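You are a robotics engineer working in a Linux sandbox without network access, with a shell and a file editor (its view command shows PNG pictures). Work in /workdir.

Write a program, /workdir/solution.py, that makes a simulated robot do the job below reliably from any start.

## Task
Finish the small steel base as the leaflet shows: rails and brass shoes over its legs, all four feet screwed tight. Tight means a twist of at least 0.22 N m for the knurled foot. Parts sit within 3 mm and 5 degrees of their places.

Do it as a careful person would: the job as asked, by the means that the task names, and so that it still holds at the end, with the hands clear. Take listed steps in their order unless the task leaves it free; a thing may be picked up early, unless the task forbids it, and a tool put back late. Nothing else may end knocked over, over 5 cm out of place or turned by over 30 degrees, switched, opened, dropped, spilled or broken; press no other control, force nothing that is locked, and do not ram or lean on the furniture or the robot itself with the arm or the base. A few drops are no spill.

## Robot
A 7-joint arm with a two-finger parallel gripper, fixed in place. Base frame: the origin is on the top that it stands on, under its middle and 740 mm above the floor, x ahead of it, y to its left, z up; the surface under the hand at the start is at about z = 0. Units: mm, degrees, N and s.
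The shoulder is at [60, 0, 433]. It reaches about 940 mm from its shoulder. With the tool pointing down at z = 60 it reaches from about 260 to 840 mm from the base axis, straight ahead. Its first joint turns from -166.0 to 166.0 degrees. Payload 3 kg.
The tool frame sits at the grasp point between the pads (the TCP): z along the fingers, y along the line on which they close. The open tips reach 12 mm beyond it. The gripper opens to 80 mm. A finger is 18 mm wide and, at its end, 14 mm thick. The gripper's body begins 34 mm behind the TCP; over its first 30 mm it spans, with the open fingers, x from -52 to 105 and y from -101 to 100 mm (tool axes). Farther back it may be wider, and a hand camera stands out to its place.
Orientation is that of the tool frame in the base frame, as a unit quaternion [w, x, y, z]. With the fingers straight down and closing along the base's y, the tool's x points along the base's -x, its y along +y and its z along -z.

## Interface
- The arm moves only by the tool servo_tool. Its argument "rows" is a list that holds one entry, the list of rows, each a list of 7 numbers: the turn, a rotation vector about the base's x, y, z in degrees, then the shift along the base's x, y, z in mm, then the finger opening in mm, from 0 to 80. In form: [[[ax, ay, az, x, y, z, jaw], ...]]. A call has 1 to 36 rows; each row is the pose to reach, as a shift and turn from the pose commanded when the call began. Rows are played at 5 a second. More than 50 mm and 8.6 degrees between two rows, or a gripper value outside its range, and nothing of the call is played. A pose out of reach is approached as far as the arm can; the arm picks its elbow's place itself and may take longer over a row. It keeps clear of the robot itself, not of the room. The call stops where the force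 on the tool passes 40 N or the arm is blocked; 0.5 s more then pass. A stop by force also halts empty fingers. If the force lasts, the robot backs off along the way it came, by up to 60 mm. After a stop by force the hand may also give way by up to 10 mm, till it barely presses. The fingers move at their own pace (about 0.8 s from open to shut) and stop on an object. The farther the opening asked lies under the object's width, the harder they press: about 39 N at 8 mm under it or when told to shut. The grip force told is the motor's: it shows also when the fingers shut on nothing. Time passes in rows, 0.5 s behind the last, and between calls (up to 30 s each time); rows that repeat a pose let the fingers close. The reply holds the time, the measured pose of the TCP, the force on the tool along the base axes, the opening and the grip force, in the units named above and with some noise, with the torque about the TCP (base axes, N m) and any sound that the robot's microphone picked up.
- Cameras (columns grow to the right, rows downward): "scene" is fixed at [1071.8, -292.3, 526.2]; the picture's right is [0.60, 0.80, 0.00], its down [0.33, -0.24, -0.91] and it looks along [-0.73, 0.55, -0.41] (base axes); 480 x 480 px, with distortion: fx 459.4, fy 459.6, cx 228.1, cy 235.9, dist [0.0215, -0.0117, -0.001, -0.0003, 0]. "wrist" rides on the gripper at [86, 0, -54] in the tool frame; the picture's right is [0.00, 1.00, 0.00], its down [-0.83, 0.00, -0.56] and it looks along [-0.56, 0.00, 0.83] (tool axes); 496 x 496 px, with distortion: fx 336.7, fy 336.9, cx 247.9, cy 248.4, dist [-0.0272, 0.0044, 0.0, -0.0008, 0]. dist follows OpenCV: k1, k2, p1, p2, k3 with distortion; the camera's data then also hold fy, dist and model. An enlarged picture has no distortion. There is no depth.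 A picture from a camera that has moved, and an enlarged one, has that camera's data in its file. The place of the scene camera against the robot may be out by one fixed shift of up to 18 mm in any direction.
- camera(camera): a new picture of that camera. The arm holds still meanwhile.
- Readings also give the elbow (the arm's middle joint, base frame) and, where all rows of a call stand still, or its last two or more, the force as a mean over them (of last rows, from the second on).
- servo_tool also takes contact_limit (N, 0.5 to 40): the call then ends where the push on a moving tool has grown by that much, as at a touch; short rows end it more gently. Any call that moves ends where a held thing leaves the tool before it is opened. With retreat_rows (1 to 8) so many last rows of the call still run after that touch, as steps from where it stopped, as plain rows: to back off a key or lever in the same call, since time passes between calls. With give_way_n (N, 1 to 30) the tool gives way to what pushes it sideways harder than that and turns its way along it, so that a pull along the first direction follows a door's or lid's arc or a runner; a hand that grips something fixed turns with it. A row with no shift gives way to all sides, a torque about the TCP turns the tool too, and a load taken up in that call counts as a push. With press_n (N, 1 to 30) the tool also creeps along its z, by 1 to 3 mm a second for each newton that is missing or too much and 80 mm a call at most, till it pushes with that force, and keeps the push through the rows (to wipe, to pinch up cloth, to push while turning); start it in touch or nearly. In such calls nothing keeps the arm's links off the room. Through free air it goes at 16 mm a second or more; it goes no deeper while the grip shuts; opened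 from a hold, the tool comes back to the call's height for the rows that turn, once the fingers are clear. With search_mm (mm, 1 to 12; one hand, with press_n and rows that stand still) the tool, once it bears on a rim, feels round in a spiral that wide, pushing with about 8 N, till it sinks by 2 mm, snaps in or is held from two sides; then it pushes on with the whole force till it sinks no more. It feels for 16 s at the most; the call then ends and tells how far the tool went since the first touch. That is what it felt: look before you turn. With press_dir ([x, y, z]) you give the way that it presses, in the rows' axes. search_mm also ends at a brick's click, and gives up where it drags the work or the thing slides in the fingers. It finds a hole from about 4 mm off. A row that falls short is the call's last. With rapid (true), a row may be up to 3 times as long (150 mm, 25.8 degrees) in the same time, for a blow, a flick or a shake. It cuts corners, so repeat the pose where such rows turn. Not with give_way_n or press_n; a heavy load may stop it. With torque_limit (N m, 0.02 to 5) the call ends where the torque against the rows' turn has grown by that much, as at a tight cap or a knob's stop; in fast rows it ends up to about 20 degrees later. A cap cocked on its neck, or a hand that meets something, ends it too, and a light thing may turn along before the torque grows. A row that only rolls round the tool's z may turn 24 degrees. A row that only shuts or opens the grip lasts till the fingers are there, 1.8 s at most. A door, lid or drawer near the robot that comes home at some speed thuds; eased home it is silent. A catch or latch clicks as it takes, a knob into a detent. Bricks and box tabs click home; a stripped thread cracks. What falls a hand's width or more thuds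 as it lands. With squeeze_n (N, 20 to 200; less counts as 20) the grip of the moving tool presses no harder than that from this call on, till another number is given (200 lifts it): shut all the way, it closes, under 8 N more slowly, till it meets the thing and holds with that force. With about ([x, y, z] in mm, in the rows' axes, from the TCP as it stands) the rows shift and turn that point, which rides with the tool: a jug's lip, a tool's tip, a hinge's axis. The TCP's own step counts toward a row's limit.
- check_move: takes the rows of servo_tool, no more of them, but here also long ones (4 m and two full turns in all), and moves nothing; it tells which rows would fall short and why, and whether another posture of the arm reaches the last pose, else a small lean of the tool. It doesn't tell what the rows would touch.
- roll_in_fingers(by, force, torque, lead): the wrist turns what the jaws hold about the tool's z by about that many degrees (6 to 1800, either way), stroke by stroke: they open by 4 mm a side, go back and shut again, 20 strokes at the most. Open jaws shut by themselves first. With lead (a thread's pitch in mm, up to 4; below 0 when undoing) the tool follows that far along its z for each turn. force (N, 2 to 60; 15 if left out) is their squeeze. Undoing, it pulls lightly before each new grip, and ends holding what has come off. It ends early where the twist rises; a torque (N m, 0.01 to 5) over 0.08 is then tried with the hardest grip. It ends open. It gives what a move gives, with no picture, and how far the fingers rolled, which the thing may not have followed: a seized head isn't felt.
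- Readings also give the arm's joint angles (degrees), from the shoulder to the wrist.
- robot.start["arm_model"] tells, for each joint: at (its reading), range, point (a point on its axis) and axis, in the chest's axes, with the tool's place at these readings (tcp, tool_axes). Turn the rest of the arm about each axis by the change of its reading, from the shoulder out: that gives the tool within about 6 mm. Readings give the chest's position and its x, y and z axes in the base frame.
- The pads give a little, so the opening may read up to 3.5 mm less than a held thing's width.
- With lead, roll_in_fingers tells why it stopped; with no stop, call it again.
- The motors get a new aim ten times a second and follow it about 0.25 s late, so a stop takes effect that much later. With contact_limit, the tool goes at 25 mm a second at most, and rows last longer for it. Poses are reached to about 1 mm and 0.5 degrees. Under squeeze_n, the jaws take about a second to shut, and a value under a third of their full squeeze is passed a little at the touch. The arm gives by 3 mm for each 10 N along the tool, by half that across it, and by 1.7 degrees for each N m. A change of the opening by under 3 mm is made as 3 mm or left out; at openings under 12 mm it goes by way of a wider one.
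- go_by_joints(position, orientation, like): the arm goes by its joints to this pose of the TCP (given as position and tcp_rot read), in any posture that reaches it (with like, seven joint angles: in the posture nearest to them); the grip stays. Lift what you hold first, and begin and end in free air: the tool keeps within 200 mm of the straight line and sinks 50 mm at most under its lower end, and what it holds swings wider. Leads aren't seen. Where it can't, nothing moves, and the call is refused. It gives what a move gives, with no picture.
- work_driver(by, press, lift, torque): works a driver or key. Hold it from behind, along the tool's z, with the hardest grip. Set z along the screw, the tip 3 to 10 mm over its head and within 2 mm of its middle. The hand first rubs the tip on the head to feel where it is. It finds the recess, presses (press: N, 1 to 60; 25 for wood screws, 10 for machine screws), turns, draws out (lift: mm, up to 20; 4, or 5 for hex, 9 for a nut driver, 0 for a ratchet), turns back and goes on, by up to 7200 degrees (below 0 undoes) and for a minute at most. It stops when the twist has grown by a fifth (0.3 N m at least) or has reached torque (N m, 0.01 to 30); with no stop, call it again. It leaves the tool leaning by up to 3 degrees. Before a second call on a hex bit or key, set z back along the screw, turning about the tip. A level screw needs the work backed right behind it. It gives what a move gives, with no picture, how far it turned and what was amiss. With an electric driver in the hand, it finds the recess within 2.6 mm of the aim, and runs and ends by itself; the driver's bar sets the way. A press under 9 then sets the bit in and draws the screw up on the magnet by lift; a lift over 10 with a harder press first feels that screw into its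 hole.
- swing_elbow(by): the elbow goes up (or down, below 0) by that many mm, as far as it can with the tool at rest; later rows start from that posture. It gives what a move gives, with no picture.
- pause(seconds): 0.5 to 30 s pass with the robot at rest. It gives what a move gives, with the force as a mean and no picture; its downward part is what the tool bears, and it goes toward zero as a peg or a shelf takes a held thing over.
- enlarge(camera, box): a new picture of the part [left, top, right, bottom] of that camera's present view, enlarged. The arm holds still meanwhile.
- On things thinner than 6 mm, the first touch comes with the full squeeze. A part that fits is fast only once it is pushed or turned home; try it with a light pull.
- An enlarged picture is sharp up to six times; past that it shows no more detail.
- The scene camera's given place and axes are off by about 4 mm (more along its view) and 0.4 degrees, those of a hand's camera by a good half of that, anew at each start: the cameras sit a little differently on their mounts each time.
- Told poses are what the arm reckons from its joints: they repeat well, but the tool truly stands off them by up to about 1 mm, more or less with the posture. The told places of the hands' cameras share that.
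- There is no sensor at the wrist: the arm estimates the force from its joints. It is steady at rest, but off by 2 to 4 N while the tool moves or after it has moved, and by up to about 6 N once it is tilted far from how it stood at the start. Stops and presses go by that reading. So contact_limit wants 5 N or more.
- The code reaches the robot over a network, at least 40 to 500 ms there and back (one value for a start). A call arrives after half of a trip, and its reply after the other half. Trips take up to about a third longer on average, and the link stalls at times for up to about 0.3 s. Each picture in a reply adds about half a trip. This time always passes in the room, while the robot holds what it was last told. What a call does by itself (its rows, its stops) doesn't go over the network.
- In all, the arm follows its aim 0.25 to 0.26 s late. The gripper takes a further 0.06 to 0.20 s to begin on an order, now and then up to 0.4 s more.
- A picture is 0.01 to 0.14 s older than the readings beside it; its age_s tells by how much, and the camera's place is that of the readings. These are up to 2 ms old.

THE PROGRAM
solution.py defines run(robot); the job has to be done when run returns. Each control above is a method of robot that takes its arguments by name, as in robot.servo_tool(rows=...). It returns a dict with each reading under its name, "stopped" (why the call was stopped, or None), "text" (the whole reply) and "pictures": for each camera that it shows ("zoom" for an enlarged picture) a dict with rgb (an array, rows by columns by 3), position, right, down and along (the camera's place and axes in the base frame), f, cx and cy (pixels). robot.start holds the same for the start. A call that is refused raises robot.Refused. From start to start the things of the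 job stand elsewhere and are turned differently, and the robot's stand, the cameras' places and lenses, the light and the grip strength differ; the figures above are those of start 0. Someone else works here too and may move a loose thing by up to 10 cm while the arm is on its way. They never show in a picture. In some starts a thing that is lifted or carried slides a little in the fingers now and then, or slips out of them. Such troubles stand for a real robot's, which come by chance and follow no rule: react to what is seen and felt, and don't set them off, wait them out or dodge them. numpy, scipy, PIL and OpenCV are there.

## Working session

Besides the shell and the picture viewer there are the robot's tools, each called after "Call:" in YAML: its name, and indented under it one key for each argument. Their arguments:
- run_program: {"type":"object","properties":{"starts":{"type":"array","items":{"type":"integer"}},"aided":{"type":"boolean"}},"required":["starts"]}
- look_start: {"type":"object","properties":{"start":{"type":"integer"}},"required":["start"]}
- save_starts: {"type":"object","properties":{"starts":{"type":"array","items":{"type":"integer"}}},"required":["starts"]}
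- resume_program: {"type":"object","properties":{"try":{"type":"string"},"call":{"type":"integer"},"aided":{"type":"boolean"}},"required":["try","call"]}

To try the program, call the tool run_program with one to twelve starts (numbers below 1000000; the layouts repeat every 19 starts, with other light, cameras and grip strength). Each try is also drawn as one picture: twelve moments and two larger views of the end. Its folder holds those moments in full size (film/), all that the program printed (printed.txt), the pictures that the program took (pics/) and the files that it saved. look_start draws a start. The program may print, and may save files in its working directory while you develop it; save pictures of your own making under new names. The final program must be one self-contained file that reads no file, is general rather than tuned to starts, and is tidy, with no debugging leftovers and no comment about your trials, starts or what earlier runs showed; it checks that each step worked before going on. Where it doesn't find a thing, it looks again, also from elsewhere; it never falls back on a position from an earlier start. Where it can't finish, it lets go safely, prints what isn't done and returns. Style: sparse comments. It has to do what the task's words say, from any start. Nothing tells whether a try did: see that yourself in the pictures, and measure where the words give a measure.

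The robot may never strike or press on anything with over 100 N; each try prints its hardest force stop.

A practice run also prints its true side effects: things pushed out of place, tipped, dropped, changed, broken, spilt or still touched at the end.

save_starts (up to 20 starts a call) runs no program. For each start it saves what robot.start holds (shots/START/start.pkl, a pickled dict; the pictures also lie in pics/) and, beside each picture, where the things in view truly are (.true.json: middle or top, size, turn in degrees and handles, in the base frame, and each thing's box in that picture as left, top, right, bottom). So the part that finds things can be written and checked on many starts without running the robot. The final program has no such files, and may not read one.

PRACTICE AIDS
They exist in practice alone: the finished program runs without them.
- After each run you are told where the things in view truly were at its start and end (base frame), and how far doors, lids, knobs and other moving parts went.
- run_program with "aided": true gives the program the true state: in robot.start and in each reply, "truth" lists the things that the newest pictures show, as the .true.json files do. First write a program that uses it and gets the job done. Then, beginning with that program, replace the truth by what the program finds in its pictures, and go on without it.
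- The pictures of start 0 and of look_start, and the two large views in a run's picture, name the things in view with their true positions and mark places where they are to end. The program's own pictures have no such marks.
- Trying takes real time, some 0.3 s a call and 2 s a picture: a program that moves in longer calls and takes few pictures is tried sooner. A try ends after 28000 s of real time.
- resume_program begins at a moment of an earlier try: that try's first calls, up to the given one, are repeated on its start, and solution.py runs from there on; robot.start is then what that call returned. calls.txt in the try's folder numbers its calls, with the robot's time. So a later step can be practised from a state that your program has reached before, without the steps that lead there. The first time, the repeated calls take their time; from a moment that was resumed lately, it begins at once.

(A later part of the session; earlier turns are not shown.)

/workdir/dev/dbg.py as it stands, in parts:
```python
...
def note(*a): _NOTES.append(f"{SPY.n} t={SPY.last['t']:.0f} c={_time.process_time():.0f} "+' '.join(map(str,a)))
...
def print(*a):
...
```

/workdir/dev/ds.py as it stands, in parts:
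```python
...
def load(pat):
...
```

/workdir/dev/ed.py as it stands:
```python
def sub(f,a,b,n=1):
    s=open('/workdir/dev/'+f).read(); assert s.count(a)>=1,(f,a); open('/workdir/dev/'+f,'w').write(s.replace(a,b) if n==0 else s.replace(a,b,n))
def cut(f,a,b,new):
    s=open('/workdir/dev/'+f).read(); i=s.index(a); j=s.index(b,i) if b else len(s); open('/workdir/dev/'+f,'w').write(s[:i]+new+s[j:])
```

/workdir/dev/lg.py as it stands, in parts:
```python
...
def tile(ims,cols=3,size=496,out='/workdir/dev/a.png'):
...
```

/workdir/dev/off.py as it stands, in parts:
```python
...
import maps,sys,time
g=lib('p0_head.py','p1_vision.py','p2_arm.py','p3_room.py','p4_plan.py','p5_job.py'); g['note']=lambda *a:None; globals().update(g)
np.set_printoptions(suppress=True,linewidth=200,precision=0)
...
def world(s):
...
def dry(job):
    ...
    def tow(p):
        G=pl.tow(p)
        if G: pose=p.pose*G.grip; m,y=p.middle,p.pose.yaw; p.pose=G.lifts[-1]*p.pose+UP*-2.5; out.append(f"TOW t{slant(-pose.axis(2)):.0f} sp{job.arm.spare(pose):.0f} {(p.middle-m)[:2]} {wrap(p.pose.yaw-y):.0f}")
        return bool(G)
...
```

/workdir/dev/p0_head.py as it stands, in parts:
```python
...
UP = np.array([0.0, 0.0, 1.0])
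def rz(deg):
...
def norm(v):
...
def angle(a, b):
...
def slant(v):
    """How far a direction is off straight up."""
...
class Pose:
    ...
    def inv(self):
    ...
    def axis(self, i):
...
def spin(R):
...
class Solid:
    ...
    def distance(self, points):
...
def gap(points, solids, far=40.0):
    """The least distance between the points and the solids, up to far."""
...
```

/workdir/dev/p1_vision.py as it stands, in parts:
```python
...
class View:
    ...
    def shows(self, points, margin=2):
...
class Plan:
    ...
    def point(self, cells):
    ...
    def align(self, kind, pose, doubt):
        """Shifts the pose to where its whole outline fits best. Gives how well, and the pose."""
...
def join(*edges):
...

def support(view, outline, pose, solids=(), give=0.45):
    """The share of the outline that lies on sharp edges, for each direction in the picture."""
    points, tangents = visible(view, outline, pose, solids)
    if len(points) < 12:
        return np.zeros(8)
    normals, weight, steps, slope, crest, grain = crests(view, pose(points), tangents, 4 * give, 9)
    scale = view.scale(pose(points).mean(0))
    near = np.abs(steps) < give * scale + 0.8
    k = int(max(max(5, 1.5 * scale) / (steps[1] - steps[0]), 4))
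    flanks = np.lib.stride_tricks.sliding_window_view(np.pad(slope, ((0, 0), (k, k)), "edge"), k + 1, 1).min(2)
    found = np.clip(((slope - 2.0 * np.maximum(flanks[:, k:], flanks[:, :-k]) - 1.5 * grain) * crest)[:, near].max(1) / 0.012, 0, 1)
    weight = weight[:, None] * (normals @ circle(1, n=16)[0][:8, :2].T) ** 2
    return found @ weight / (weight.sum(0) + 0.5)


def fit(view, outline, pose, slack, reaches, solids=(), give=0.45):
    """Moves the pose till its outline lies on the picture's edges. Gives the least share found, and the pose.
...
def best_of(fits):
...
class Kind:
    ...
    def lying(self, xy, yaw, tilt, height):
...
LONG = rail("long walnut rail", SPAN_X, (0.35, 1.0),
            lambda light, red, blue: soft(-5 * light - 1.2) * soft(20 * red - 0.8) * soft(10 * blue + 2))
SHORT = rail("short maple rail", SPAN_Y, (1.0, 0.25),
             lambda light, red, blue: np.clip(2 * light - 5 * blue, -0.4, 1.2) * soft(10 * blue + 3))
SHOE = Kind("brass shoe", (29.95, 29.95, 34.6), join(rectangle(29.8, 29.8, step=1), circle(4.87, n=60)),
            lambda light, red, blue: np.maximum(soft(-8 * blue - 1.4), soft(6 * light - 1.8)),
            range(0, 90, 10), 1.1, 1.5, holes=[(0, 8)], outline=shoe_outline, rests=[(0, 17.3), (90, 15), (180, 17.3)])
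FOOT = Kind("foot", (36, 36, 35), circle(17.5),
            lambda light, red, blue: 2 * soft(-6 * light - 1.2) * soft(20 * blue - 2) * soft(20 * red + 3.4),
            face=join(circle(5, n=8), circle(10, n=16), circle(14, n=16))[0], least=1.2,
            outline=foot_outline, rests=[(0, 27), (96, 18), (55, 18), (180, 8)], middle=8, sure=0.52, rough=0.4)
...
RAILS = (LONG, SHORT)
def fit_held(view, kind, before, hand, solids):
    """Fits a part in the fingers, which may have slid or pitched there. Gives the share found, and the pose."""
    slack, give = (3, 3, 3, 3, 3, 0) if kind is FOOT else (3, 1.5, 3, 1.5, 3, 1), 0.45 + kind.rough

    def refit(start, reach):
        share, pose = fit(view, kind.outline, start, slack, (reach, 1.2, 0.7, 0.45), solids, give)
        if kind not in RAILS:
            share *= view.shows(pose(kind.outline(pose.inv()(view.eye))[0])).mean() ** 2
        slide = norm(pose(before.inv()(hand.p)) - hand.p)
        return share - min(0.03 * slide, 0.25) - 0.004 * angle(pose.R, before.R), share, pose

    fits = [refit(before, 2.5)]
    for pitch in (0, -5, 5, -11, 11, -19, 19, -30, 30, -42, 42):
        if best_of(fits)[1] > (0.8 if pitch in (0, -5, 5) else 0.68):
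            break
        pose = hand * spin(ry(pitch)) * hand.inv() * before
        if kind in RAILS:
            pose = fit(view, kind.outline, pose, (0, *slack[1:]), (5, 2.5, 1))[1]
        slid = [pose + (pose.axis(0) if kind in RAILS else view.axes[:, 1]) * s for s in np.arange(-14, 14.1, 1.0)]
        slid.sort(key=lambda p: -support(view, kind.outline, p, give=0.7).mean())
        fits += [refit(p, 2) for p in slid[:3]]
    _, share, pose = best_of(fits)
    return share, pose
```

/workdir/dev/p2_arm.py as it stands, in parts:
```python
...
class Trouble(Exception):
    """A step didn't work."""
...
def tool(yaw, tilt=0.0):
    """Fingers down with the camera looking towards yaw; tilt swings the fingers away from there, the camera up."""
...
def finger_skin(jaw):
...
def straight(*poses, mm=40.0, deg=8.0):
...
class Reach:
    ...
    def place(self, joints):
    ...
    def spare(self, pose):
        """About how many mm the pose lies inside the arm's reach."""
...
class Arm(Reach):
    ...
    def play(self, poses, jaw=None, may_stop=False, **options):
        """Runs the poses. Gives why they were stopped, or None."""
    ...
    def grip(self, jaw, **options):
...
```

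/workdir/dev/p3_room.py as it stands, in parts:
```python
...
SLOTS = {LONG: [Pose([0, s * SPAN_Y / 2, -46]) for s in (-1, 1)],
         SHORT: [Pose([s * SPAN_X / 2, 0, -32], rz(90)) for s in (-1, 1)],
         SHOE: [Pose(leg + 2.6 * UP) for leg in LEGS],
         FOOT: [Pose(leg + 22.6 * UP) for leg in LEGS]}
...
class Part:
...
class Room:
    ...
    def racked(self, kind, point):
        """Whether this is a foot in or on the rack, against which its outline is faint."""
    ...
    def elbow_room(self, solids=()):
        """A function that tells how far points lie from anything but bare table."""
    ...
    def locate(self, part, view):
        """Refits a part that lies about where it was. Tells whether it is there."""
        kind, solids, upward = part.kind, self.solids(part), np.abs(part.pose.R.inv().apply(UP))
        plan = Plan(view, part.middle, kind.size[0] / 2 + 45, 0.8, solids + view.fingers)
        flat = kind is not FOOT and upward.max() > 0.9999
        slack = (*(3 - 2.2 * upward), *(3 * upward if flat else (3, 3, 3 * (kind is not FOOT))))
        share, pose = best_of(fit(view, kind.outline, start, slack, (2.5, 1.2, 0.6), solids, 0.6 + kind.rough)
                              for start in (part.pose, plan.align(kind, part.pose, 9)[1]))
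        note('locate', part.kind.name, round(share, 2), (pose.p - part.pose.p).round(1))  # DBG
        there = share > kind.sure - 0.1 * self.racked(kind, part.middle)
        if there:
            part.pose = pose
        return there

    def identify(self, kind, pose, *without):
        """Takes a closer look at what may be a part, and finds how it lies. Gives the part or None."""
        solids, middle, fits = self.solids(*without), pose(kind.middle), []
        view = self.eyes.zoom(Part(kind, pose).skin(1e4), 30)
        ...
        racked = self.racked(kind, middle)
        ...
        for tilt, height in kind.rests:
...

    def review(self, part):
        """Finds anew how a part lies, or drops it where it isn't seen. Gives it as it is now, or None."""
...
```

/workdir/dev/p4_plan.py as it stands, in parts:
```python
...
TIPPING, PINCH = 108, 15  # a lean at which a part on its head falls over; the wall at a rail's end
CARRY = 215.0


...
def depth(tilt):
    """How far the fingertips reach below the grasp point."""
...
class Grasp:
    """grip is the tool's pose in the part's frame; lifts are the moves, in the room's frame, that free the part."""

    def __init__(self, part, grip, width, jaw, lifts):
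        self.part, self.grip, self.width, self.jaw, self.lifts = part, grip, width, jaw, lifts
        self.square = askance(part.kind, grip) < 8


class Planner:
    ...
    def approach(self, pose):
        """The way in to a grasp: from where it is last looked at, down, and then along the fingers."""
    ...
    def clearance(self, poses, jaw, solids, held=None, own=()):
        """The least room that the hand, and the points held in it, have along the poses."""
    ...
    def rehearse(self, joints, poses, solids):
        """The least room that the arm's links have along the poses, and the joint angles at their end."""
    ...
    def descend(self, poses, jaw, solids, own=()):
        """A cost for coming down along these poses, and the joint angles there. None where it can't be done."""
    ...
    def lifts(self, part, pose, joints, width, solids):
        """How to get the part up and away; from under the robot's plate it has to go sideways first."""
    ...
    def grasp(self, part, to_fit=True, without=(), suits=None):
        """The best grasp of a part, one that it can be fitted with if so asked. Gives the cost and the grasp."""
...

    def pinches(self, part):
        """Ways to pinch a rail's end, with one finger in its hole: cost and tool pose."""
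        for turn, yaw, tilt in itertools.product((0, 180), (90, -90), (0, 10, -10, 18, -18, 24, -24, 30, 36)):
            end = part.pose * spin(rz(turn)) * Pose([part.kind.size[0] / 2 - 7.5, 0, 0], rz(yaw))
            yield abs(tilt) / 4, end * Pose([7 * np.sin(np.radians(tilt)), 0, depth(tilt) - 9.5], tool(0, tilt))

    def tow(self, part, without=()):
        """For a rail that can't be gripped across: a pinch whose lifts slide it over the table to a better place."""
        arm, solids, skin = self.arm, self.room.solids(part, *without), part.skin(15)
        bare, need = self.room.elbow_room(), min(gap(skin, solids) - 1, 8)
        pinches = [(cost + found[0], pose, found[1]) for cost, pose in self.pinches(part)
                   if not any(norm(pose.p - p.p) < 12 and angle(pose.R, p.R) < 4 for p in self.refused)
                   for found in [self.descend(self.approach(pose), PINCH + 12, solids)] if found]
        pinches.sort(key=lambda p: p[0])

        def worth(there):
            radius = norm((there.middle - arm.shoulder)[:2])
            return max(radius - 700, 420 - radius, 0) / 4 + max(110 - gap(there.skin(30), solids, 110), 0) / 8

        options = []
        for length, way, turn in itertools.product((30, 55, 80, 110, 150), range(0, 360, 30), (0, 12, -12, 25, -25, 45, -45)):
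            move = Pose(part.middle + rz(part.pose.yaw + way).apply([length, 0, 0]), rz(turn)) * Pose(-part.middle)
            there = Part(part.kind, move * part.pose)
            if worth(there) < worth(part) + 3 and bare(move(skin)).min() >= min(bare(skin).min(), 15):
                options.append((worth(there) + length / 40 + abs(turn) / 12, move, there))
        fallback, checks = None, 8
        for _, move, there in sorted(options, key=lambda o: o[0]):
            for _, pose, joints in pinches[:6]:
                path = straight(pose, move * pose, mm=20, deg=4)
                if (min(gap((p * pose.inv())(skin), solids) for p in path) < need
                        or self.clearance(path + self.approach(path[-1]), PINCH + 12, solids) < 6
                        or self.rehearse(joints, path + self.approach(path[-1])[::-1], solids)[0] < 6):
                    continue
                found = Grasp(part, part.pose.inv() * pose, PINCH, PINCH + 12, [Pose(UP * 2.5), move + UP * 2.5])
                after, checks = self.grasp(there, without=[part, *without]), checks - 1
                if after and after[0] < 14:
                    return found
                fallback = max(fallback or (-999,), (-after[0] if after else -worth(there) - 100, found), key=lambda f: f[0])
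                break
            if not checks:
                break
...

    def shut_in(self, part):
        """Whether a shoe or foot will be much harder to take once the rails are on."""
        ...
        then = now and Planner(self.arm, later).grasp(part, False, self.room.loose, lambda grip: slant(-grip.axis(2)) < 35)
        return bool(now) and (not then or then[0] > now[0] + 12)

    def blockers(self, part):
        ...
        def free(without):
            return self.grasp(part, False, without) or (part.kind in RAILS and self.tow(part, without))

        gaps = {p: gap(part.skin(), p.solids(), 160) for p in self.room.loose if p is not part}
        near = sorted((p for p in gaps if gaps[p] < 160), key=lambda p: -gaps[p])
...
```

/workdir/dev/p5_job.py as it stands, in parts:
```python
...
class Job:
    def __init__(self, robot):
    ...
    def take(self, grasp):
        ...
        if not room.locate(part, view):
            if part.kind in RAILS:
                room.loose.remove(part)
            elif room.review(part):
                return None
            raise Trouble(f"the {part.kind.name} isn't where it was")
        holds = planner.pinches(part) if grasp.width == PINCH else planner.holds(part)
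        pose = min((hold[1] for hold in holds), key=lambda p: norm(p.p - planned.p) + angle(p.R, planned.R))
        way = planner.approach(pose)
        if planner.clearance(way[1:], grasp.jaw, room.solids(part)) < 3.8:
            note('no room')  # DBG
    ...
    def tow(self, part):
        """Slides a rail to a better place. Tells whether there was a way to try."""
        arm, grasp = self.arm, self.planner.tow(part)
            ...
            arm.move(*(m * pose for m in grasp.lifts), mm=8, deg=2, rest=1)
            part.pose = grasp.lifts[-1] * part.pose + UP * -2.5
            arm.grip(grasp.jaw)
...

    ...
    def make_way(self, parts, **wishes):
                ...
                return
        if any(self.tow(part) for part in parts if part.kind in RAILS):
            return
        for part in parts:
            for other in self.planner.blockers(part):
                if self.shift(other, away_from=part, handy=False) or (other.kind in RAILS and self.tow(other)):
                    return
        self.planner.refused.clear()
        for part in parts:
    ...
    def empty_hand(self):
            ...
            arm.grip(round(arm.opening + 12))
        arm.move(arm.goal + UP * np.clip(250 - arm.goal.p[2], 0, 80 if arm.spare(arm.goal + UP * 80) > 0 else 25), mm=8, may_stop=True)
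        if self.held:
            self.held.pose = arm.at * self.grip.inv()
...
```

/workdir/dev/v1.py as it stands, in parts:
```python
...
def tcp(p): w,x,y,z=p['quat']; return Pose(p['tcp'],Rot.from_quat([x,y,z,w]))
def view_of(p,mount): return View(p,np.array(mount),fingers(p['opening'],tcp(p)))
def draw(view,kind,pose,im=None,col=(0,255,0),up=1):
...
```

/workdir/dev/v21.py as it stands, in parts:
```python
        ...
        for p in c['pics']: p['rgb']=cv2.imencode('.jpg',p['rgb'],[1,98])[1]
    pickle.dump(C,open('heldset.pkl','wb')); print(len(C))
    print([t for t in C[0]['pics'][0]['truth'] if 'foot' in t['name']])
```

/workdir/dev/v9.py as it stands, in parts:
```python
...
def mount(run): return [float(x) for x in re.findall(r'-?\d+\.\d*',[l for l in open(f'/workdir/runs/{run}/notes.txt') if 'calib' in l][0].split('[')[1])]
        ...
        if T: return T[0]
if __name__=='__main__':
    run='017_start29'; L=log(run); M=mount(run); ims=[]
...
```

```bash
cd /workdir/dev; cat > v22.py <<'E'
from v9 import *
C=pickle.load(open('heldset.pkl','rb'))
def prior(c):
    T=tcp(c['pics'][0]); z=T.axis(2)*[1,1,0]; z/=norm(z)+1e-9
    return T.inv()*Pose(T.p+z*norm(c['p'][:2])-UP*c['p'][2])
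def pic(c,k):
    p=c['pics'][k]; return view_of(dict(p,rgb=cv2.imdecode(p['rgb'],1)),c['M']),tcp(p)
if __name__=='__main__':
    ims=[]
    for run,k in (('027_start128',633),('028_start158',684),('027_start146',641),('028_start147',741)):
        c=[c for c in C if c['run']==run and k in c['ns']][0]; view,T=pic(c,c['ns'].index(k)); before=T*prior(c)
        share,pose=fit_held(view,FOOT,before,T,[])
        print(run,[round(support(view,FOOT.outline,p,[],.85).min(),2) for p in (before,pose)],T.R.inv().apply(pose.p-before.p))
        im=draw(view,FOOT,before,up=1.3); im=draw(view,FOOT,pose,im,(255,0,0),up=1.3); ims.append(im)
    tile(ims,2,600)
E
python3 v22.py
```

```text
027_start128 [np.float64(0.37), np.float64(0.97)] [1.08 0.33 2.37]
028_start158 [np.float64(0.64), np.float64(0.88)] [-1.47  0.   -0.65]
027_start146 [np.float64(0.78), np.float64(0.77)] [-0.27 -0.33 -0.05]
028_start147 [np.float64(0.61), np.float64(0.97)] [-1.18  0.23  1.74]
```

View /workdir/dev/a.png

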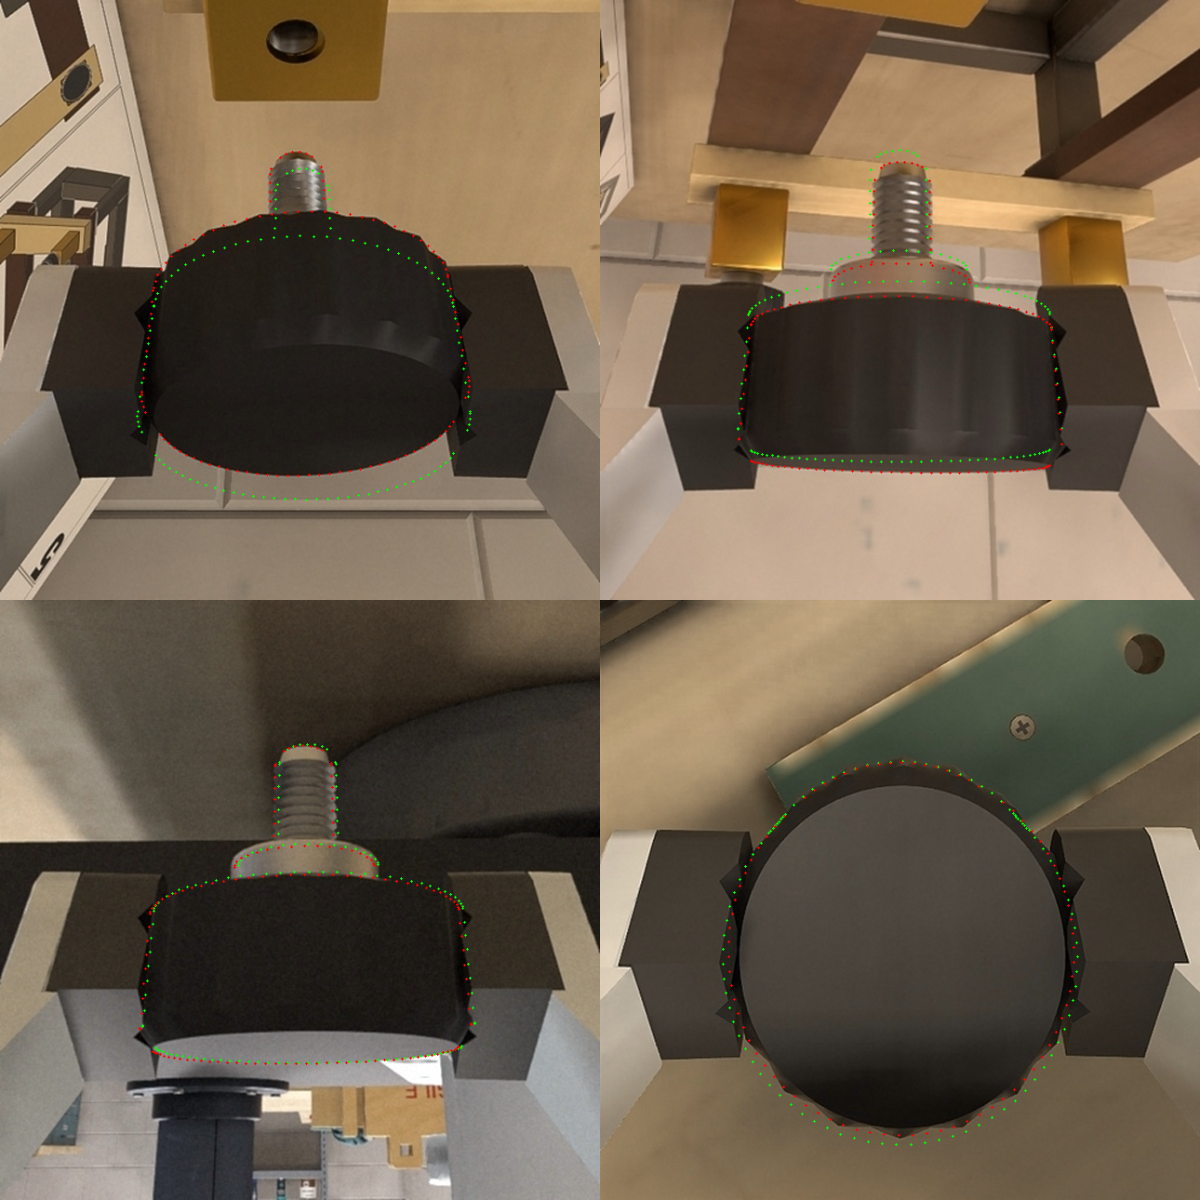

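```bash
cd /workdir/dev; cat > v23.py <<'E'
from v22 import *
import sys
rng=np.random.default_rng(int(sys.argv[1])); out=[]
for c in C[int(sys.argv[1])::2]:
    if c['lean']>15 or not c['pics'][0]['truth']: continue
    g0=prior(c); T=tcp(c['pics'][0]); g0=T.inv()*((T*g0*spin(Rot.from_rotvec(rng.normal(0,1.2,3)*[1,1,0],degrees=True)))+rng.normal(0,.6,3))
    sign=np.sign(T.axis(0)[2])
    for k in range(min(len(c['pics']),2)):
        view,T=pic(c,k); before=T*g0
        t=[t for t in c['pics'][k]['truth'] if 'foot' in t['name'] and norm(t['centre']-before([0,0,-17.5]))<20]
        if not t: continue
        share,pose=fit_held(view,FOOT,before,T,[])
        out.append(dict(run=c['run'],n=c['ns'][k],k=k,tilt=sign*c['tilt'],share=share,before=before,pose=pose,eye=view.eye,T=T,truth=np.array(t[0]['centre']),lean=t[0]['tilt']))
pickle.dump([{k:((v.p,v.R.as_quat()) if isinstance(v,Pose) else v) for k,v in o.items()} for o in out],open(f'o{sys.argv[1]}.pkl','wb'))
E
export OMP_NUM_THREADS=1; (python3 v23.py 0 & python3 v23.py 1; wait); cat > v24.py <<'E'
from v1 import *
O=[{k:(Pose(v[0],Rot.from_quat(v[1])) if isinstance(v,tuple) else v) for k,v in o.items()} for i in (0,1) for o in pickle.load(open(f'o{i}.pkl','rb'))]
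def steady(o,sh,sv,st):
    c,was=o['pose']([0,0,-8]),o['before']([0,0,-8]); ray=(c-o['eye'])/norm(c-o['eye']); w=1/np.array([sh,sh,sv])**2
    return o['pose']+ray*(-((c-was)*w)@ray/(ray**2@w+1/st**2))
def err(o,p):
    d=p([0,0,-17.5])-o['truth']; x=o['T'].axis(0)*[1,1,0]; x/=norm(x); return d@x,d[2]
for name,sel in (('neg',lambda t:t<-10),('0',lambda t:abs(t)<=10),('15',lambda t:10<t<20),('pos',lambda t:t>=20)):
    S=[o for o in O if sel(o['tilt'])]; print(name,len(S),'true lean',np.bincount([o['lean'] for o in S]),'fit lean',np.bincount([round(slant(o['pose'].axis(2))) for o in S]))
    for lab,f in (('prior',lambda o:o['before']),('free',lambda o:o['pose']),('.8 2.5 3',lambda o:steady(o,.8,2.5,3)),('.8 2.5 1.5',lambda o:steady(o,.8,2.5,1.5))):
        if S:
            e=np.array([err(o,f(o)) for o in S]); print('   ',lab,'mean',e.mean(0),'sd',e.std(0),'max',np.abs(e).max(0))
E
python3 v24.py
```

```text
neg 10 true lean [6 2 1 0 0 1] fit lean [4 4 1 0 1]
    prior mean [ 0.19 -1.15] sd [1.34 0.7 ] max [2.17 2.07]
    free mean [ 0.44 -0.6 ] sd [1.33 0.49] max [3.53 1.35]
    .8 2.5 3 mean [ 0.29 -0.61] sd [1.16 0.51] max [2.11 1.55]
    .8 2.5 1.5 mean [ 0.31 -0.61] sd [1.03 0.49] max [2.35 1.5 ]
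0 122 true lean [91 21  7  1  0  0  1  1] fit lean [76 39  4  1  0  1  0  1]
    prior mean [-0.19 -0.87] sd [1.29 1.01] max [4.17 2.87]
    free mean [-0.25 -0.65] sd [0.88 0.68] max [2.07 2.39]
    .8 2.5 3 mean [-0.24 -0.64] sd [1.18 0.82] max [3.41 2.81]
    .8 2.5 1.5 mean [-0.24 -0.64] sd [1.09 0.77] max [3.06 2.67]
15 4 true lean [1 3] fit lean [1 3]
    prior mean [-0.17 -0.19] sd [0.59 0.26] max [0.76 0.62]
    free mean [-0.03 -0.76] sd [0.33 0.16] max [0.5  1.03]
    .8 2.5 3 mean [ 0.12 -0.57] sd [0.47 0.2 ] max [0.88 0.92]
    .8 2.5 1.5 mean [ 0.08 -0.63] sd [0.42 0.15] max [0.75 0.86]
pos 12 true lean [3 3 2 2 1 1] fit lean [0 4 3 2 2 1]
    prior mean [ 0.09 -0.22] sd [0.93 1.42] max [1.84 3.27]
    free mean [ 0.02 -1.36] sd [0.58 1.1 ] max [0.86 3.1 ]
    .8 2.5 3 mean [ 0.18 -0.86] sd [0.58 0.83] max [0.86 2.11]
    .8 2.5 1.5 mean [ 0.11 -1.09] sd [0.57 0.94] max [0.8  2.45]
```

```bash
cd /workdir/dev; python3 - <<'E'
from ed import *
sub('p1_vision.py','''    _, share, pose = best_of(fits)
    return share, pose
''','''    _, share, pose = best_of(fits)
    if kind is FOOT:  # black between black pads, its distance is poorly seen; it slides downward, not along the ray
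        ray, weights = pose(kind.middle) - view.eye, np.array([1, 1, 0.1])
        drift = (pose(kind.middle) - before(kind.middle)) * weights @ ray / (ray ** 2 @ weights) * norm(ray)
        pose += ray / norm(ray) * (np.clip(drift, -1.5, 1.5) - drift)
    return share, pose
''')
sub('p1_vision.py','''def support(view, outline, pose, solids=(), give=0.45):
    """The share of the outline that lies on sharp edges, for each direction in the picture."""
''','''def support(view, outline, pose, solids=(), give=0.45, unseen=0.0):
    """The share of the outline that lies on sharp edges, for each direction in the picture; unseen where none shows."""
''')
sub('p1_vision.py','return np.zeros(8)','return np.full(8, unseen)')
sub('p1_vision.py','return found @ weight / (weight.sum(0) + 0.5)','return (found @ weight + 0.5 * unseen) / (weight.sum(0) + 0.5)')
cut('p3_room.py','''        share, pose = best_of(fit(view, kind.outline, start, slack, (2.5, 1.2, 0.6), solids, 0.6 + kind.rough)''','''    def identify''','''        give, least = 0.6 + kind.rough, kind.sure - 0.1 * self.racked(kind, part.middle)
        fits = [fit(view, kind.outline, start, slack, (2.5, 1.2, 0.6), solids, give)
                for start in (part.pose, plan.align(kind, part.pose, 9)[1])]
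        share, pose = best_of(fits)
        note('locate', part.kind.name, round(share, 2), (pose.p - part.pose.p).round(1), round(support(view, kind.outline, fits[0][1], solids, give, 1.0).min(), 2))  # DBG
        if share > least:
            part.pose = pose
        return share > least or support(view, kind.outline, fits[0][1], solids, give, unseen=1.0).min() > least + 0.1

''')
sub('p3_room.py','Tells whether it is there."""\n        kind, solids, upward','Tells whether it is there, as far as it is in view."""\n        kind, solids, upward')
sub('p4_plan.py','''    def __init__(self, part, grip, width, jaw, lifts):
        self.part, self.grip, self.width, self.jaw, self.lifts = part, grip, width, jaw, lifts
''','''    def __init__(self, part, grip, width, jaw, lifts, tows=False):
        self.part, self.grip, self.width, self.jaw, self.lifts, self.tows = part, grip, width, jaw, lifts, tows
''')
cut('p4_plan.py','''    def pinches(self, part):''','''    def shut_in''','''    def pinches(self, part):
        """Ways to pinch a rail's end, with one finger in its hole: cost, tool pose, width and opening."""
        for turn, yaw, tilt in itertools.product((0, 180), (90, -90), (0, 10, -10, 18, -18, 24, -24, 30, 36)):
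            end = part.pose * spin(rz(turn)) * Pose([part.kind.size[0] / 2 - 7.5, 0, 0], rz(yaw))
            yield abs(tilt) / 4, end * Pose([7 * np.sin(np.radians(tilt)), 0, depth(tilt) - 9.5], tool(0, tilt)), PINCH, PINCH + 12

    def nips(self, part, solids):
        """Like pinches, for a shoe or foot in a tight place: searches for poses that just get the pads onto it."""
        rng, skin, own = np.random.default_rng(len(self.refused)), part.skin(3), part.solids()
        solids = [s for s in solids if s.distance(part.middle) < 300]
        touching = min(gap(skin, solids), 1)
        low, high = np.array([(-200, 200), (-30, 80), (-ROLL, ROLL), (-16, 16), (-DY, DY), (-6, 20)]).T

        def rate(x):
            """x holds the hand's yaw, tilt and roll, and where the part's middle lies from the grasp point."""
            pose = Pose(part.middle, tool(x[0], x[1]) * Rot.from_euler("x", x[2], degrees=True)) * Pose(-x[3:])
            ahead, across, along = pose.inv()(skin).T
            width, aside = np.ptp(across), (across.max() + across.min()) / 2
            jaw, caught = min(round(width + 2 * abs(aside) + 9), 80), across[(np.abs(ahead) < 7) & (np.abs(along) < 9)]
            way = self.approach(pose)
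            room = min(self.clearance([pose, way[1], way[0], way[0] + UP * 50], jaw, solids, own=own),
                       pose(finger_skin(jaw))[:, 2].min() + 2, min(map(self.arm.spare, way)) / 2 + 4,
                       gap(skin - aside * pose.axis(1), solids) - touching + 8, 7 - width + (np.ptp(caught) if len(caught) else 0))
            return room - (abs(x[1]) + 2 * abs(x[2]) + 3 * abs(aside)) / 100, x, pose, round(width), jaw

        seeds = sorted((rate(x) for x in rng.uniform(low, high, (700, 6))), key=lambda r: -r[0])
        for _ in range(5):
            best = seeds[0]
            for step in np.geomspace(0.1, 0.015, 260):
                shift = rng.normal(0, step, 6) * np.minimum(high - low, 120) * (rng.random(6) < 0.5)
                best = best_of([best, rate(np.clip(best[1] + shift, low, high))])
            seeds = [s for s in seeds[1:] if angle(s[2].R, best[2].R) > 30] or seeds
            if best[0] > 3.5:
                yield -best[0], *best[2:]

    def tow(self, part, without=()):
        """For a part that can't be gripped as usual: a pinch whose lifts slide it over the table to a better place."""
        arm, solids, skin, rail = self.arm, self.room.solids(part, *without), part.skin(15), part.kind in RAILS
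        bare, need = self.room.elbow_room(), min(gap(skin, solids) - 1, 8)
        pinches = [(cost + found[0], pose, width, jaw, found[1])
                   for cost, pose, width, jaw in (self.pinches(part) if rail else self.nips(part, solids))
                   if not any(norm(pose.p - p.p) < 12 and angle(pose.R, p.R) < 4 for p in self.refused)
                   for found in [self.descend(self.approach(pose), jaw, solids)] if found]
        pinches.sort(key=lambda p: p[0])

        def worth(there):
            radius = norm((there.middle - arm.shoulder)[:2])
            return max(radius - 700, 420 - radius, 0) / 4 + max(110 - gap(there.skin(30), solids, 110), 0) / 8

        options, turns = [], (0, 12, -12, 25, -25, 45, -45) if rail else (0,)
        for length, way, turn in itertools.product((30, 55, 80, 110, 150), range(0, 360, 30 if rail else 10), turns):
            move = Pose(part.middle + rz(part.pose.yaw + way).apply([length, 0, 0]), rz(turn)) * Pose(-part.middle)
            there = Part(part.kind, move * part.pose)
            if worth(there) < worth(part) + 3 and bare(move(skin)).min() >= min(bare(skin).min(), 15):
                options.append((worth(there) + length / 40 + abs(turn) / 12, move, there))
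        fallback, checks, least = None, 8, 6 if rail else 4
        for _, move, there in sorted(options, key=lambda o: o[0]):
            for _, pose, width, jaw, joints in pinches[:6]:
                path = straight(pose, move * pose, mm=20 if rail else 10, deg=4)
                if (min(gap((p * pose.inv())(skin), solids) for p in path) < need
                        or self.clearance(path + self.approach(path[-1]), jaw, solids) < least
                        or self.rehearse(joints, path + self.approach(path[-1])[::-1], solids)[0] < least):
                    continue
                rise = UP * (2.5 if rail else 0.8)
                found = Grasp(part, part.pose.inv() * pose, width, jaw, [Pose(rise), move + rise], tows=True)
                after, checks = self.grasp(there, rail, [part, *without]), checks - 1
                if after and after[0] < 14:
                    return found
                fallback = max(fallback or (-999,), (-after[0] if after else -worth(there) - 100, found), key=lambda f: f[0])
                break
            if not checks:
                break
        return fallback and fallback[1]

    def cramped(self, part):
        """Whether towing may be the way for a part, even with the other loose parts gone."""
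        return part.kind in RAILS or not self.grasp(part, False, self.room.loose)

''')
sub('p4_plan.py','CARRY = 215.0','CARRY = 215.0\nROLL, DY = 20, 15')
sub('p4_plan.py','return bool(now) and (not then or then[0] > now[0] + 12)','return not then or then[0] > now[0] + 12')
sub('p4_plan.py','''(part.kind in RAILS and self.tow(part, without))

        gaps =''','''(cramped and self.tow(part, without))

        cramped = self.cramped(part)
        gaps =''')
sub('p5_job.py','''            if part.kind in RAILS:
                room.loose.remove(part)
            elif room.review(part):
                return None
            raise Trouble(f"the {part.kind.name} isn't where it was")
        holds = planner.pinches(part) if grasp.width == PINCH else planner.holds(part)
        pose = min((hold[1] for hold in holds), key=lambda p: norm(p.p - planned.p) + angle(p.R, planned.R))
''','''            if part.kind in RAILS:
                room.loose.remove(part)
            elif room.review(part):
                return None
            planner.refused.append(planned)
            raise Trouble(f"the {part.kind.name} isn't where it was")
        poses = [Pose(part.pose(grasp.grip.p), planned.R)] if grasp.tows else [hold[1] for hold in planner.holds(part)]
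        pose = min(poses, key=lambda p: norm(p.p - planned.p) + angle(p.R, planned.R))
''')
sub('p5_job.py','''"""Slides a rail to a better place.''','''"""Slides a part to a better place.''')
sub('p5_job.py','''part.pose = grasp.lifts[-1] * part.pose + UP * -2.5''','''part.pose = grasp.lifts[-1] * grasp.lifts[0].inv() * part.pose''')
sub('p5_job.py','''        if any(self.tow(part) for part in parts if part.kind in RAILS):
            return
''','''        cramped = list(filter(self.planner.cramped, parts))
        if any(map(self.tow, cramped)):
            return
''')
sub('p5_job.py',''' or (other.kind in RAILS and self.tow(other)):
                    return
''',''' or self.tow(other):
                    return
        if any(self.tow(part) for part in parts if part not in cramped):
            return
''')
sub('p5_job.py','''        arm.move(arm.goal + UP * np.clip(250 - arm.goal.p[2], 0, 80 if arm.spare(arm.goal + UP * 80) > 0 else 25), mm=8, may_stop=True)
''','''        up = arm.goal + UP * np.clip(250 - arm.goal.p[2], 0, 80 if arm.spare(arm.goal + UP * 80) > 0 else 25)
        solids = self.room.solids(*self.room.loose)
        ways = [straight(arm.goal, *marks, mm=8) for marks in ([up], self.planner.approach(arm.goal)[-2::-1])]
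        arm.play(max(ways, key=lambda way: min(self.planner.clearance(way, arm.opening, solids), 2)), may_stop=True)
''')
sub('off.py','p.pose=G.lifts[-1]*p.pose+UP*-2.5','p.pose=G.lifts[-1]*G.lifts[0].inv()*p.pose')
E
cat > mct.py <<'E'
# can these hard cases be towed?
from off import *
import re,off
if len(sys.argv)>1: off.g['ROLL'],off.g['DY']=float(sys.argv[1]),float(sys.argv[2])
for l in sys.stdin:
    w=l.split(); s=int(w[0]); K=SHOE if w[1]=='shoe' else FOOT; rest=[r for r in K.rests if r[0]==int(w[2])][0]
    xy=[float(x) for x in re.findall(r'-?\d+\.',l.split('xy')[1].split(']')[0])]; yaw=float(l.split('yaw')[1].split()[0])
    job=world(s); room=job.room; pl=job.planner
    room.filled={(k,i) for k in (LONG,SHORT,SHOE)[:2+(K is FOOT)] for i in range(len(SLOTS[k]))} if 'bare' not in l else set()
    p=Part(K,K.lying(xy,yaw,*rest)); room.loose=[p]; t=time.time(); got=[]; nips=pl.nips
    def spy(*a):
        for n in nips(*a): got.append(n); yield n
    pl.nips=spy; G=pl.tow(p); out='none'
    if G:
        T=p.pose*G.grip; there=Part(K,G.lifts[-1]*G.lifts[0].inv()*p.pose); a=pl.grasp(there,False,[p])
        out=f"tilt {slant(-T.axis(2)):.0f} roll {90-slant(T.axis(1)):.0f} at {T.inv()(p.middle)} w {G.width} jaw {G.jaw} move {G.lifts[-1].p[:2]} after {a and round(a[0])}"
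    print(' '.join(w[:3]),l[l.index('q'):l.index('xy')],[round(float(-n[0]),1) for n in got],out,f'{time.time()-t:.0f}s',flush=True)
E
sed -n 2p cases.txt | sed 's/$/ bare/' >> cases.txt; export OMP_NUM_THREADS=1; (python3 mct.py < cases.txt > o1.txt & python3 mct.py 0 0 < cases.txt > o2.txt; wait); cat o1.txt; echo; cut -c1-100 o2.txt
```

```text
4 shoe 90 q [-88. -111.]  [4.5, 6.5, 4.6, 6.5, 6.3] tilt 46 roll -0 at [-8. -1. 17.] w 35 jaw 47 move [-56. 139.] after 20 8s
0 shoe 0 q [-136. -173.]  [] none 5s
8 shoe 0 q [-179. 100.]  [3.7] none 7s
0 shoe 90 q [155. 125.]  [4.5, 4.8, 5.2, 5.1, 6.5] tilt 30 roll -1 at [-15.   0.  19.] w 37 jaw 46 move [141. -50.] after 21 9s
18 foot 0 q [164.  49.]  [6.3, 6.4, 6.7, 6.4] tilt 47 roll -0 at [ 0.  4. 13.] w 36 jaw 52 move [ -10. -150.] after 0 8s
6 foot 96 q [164. -79.]  [5.8, 6.2, 6.4, 6.1] tilt 56 roll -3 at [ 3.  0. 14.] w 36 jaw 46 move [  56. -139.] after 22 13s
7 shoe 0 q [103. 113.]  [4.3, 4.6] tilt 30 roll -0 at [-16.  -0.  13.] w 32 jaw 42 move [ -82. -126.] after 1 8s
8 shoe 0 q [ 96. 117.]  [5.9, 6.1, 5.8, 6.3] tilt 56 roll -0 at [11. -7. 20.] w 30 jaw 53 move [ -90. -120.] after 2 9s
3 foot 55 q [ 142. -118.]  [4.2, 5.3, 5.2] tilt 34 roll 14 at [ 6. 10. 13.] w 36 jaw 65 move [150.   5.] after 11 16s
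11 shoe 90 q [ 145. -111.]  [6.4] tilt 55 roll 0 at [-15.  -0.  16.] w 46 jaw 56 move [138.  60.] after 22 10s
9 foot 55 q [164.   9.]  [6.4] tilt 31 roll -5 at [-3. -1. 10.] w 38 jaw 47 move [ 64. -48.] after 29 12s
15 foot 0 q [175.  45.]  [6.8, 6.2, 6.7, 6.7] tilt 21 roll -0 at [-7. -0.  6.] w 36 jaw 45 move [ 80. -75.] after 1 6s
0 shoe 0 q [ -91. -124.]  [] none 5s
5 foot 96 q [171. -94.]  [6.3, 6.4, 6.4, 6.6] none 9s
0 shoe 0 q [-136. -173.]  [4.2, 4.5] tilt 49 roll 0 at [-5.  0. 13.] w 38 jaw 48 move [150. -10.] after 0 6s

4 shoe 90 q [-88. -111.]  [5.6, 6.5, 5.0, 6.4] tilt 57 roll 0 at [-7. -0. 10.] w 42 jaw 51 move [ 92
0 shoe 0 q [-136. -173.]  [3.6] none 5s
8 shoe 0 q [-179. 100.]  [] none 6s
0 shoe 90 q [155. 125.]  [6.5, 6.0, 6.7, 5.2, 6.5] tilt 47 roll 0 at [-0.  0. 20.] w 35 jaw 44 move 
18 foot 0 q [164.  49.]  [6.4, 6.4, 6.7, 5.6, 6.4] tilt 45 roll 0 at [ 7.  0. 13.] w 36 jaw 45 move 
6 foot 96 q [164. -79.]  [6.6, 6.1, 5.2, 4.9] tilt 55 roll 0 at [ 4.  0. 16.] w 36 jaw 45 move [  56
7 shoe 0 q [103. 113.]  [4.3] tilt 29 roll 0 at [-15.   0.  10.] w 33 jaw 42 move [ -82. -126.] afte
8 shoe 0 q [ 96. 117.]  [5.0, 3.9, 4.7] tilt 59 roll 0 at [ 5.  0. 20.] w 32 jaw 41 move [ -90. -120
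3 foot 55 q [ 142. -118.]  [4.3, 5.7] tilt 53 roll 0 at [-7.  0. 14.] w 38 jaw 48 move [147.  31.] a
11 shoe 90 q [ 145. -111.]  [5.3, 6.5] tilt 54 roll -0 at [-16.   0.  17.] w 46 jaw 55 move [125.  8
9 foot 55 q [164.   9.]  [4.6, 3.7, 4.5] tilt 26 roll 0 at [-9. -0.  4.] w 40 jaw 51 move [ 64. -48.
15 foot 0 q [175.  45.]  [6.8, 6.8, 5.8, 6.8, 4.9] tilt 22 roll 0 at [-8.  0.  3.] w 36 jaw 45 move 
0 shoe 0 q [ -91. -124.]  [] none 5s
5 foot 96 q [171. -94.]  [6.3, 5.3, 5.0] none 8s
0 shoe 0 q [-136. -173.]  [6.4] tilt 50 roll -0 at [-5.  0.  7.] w 39 jaw 48 move [146. -36.] after 
```

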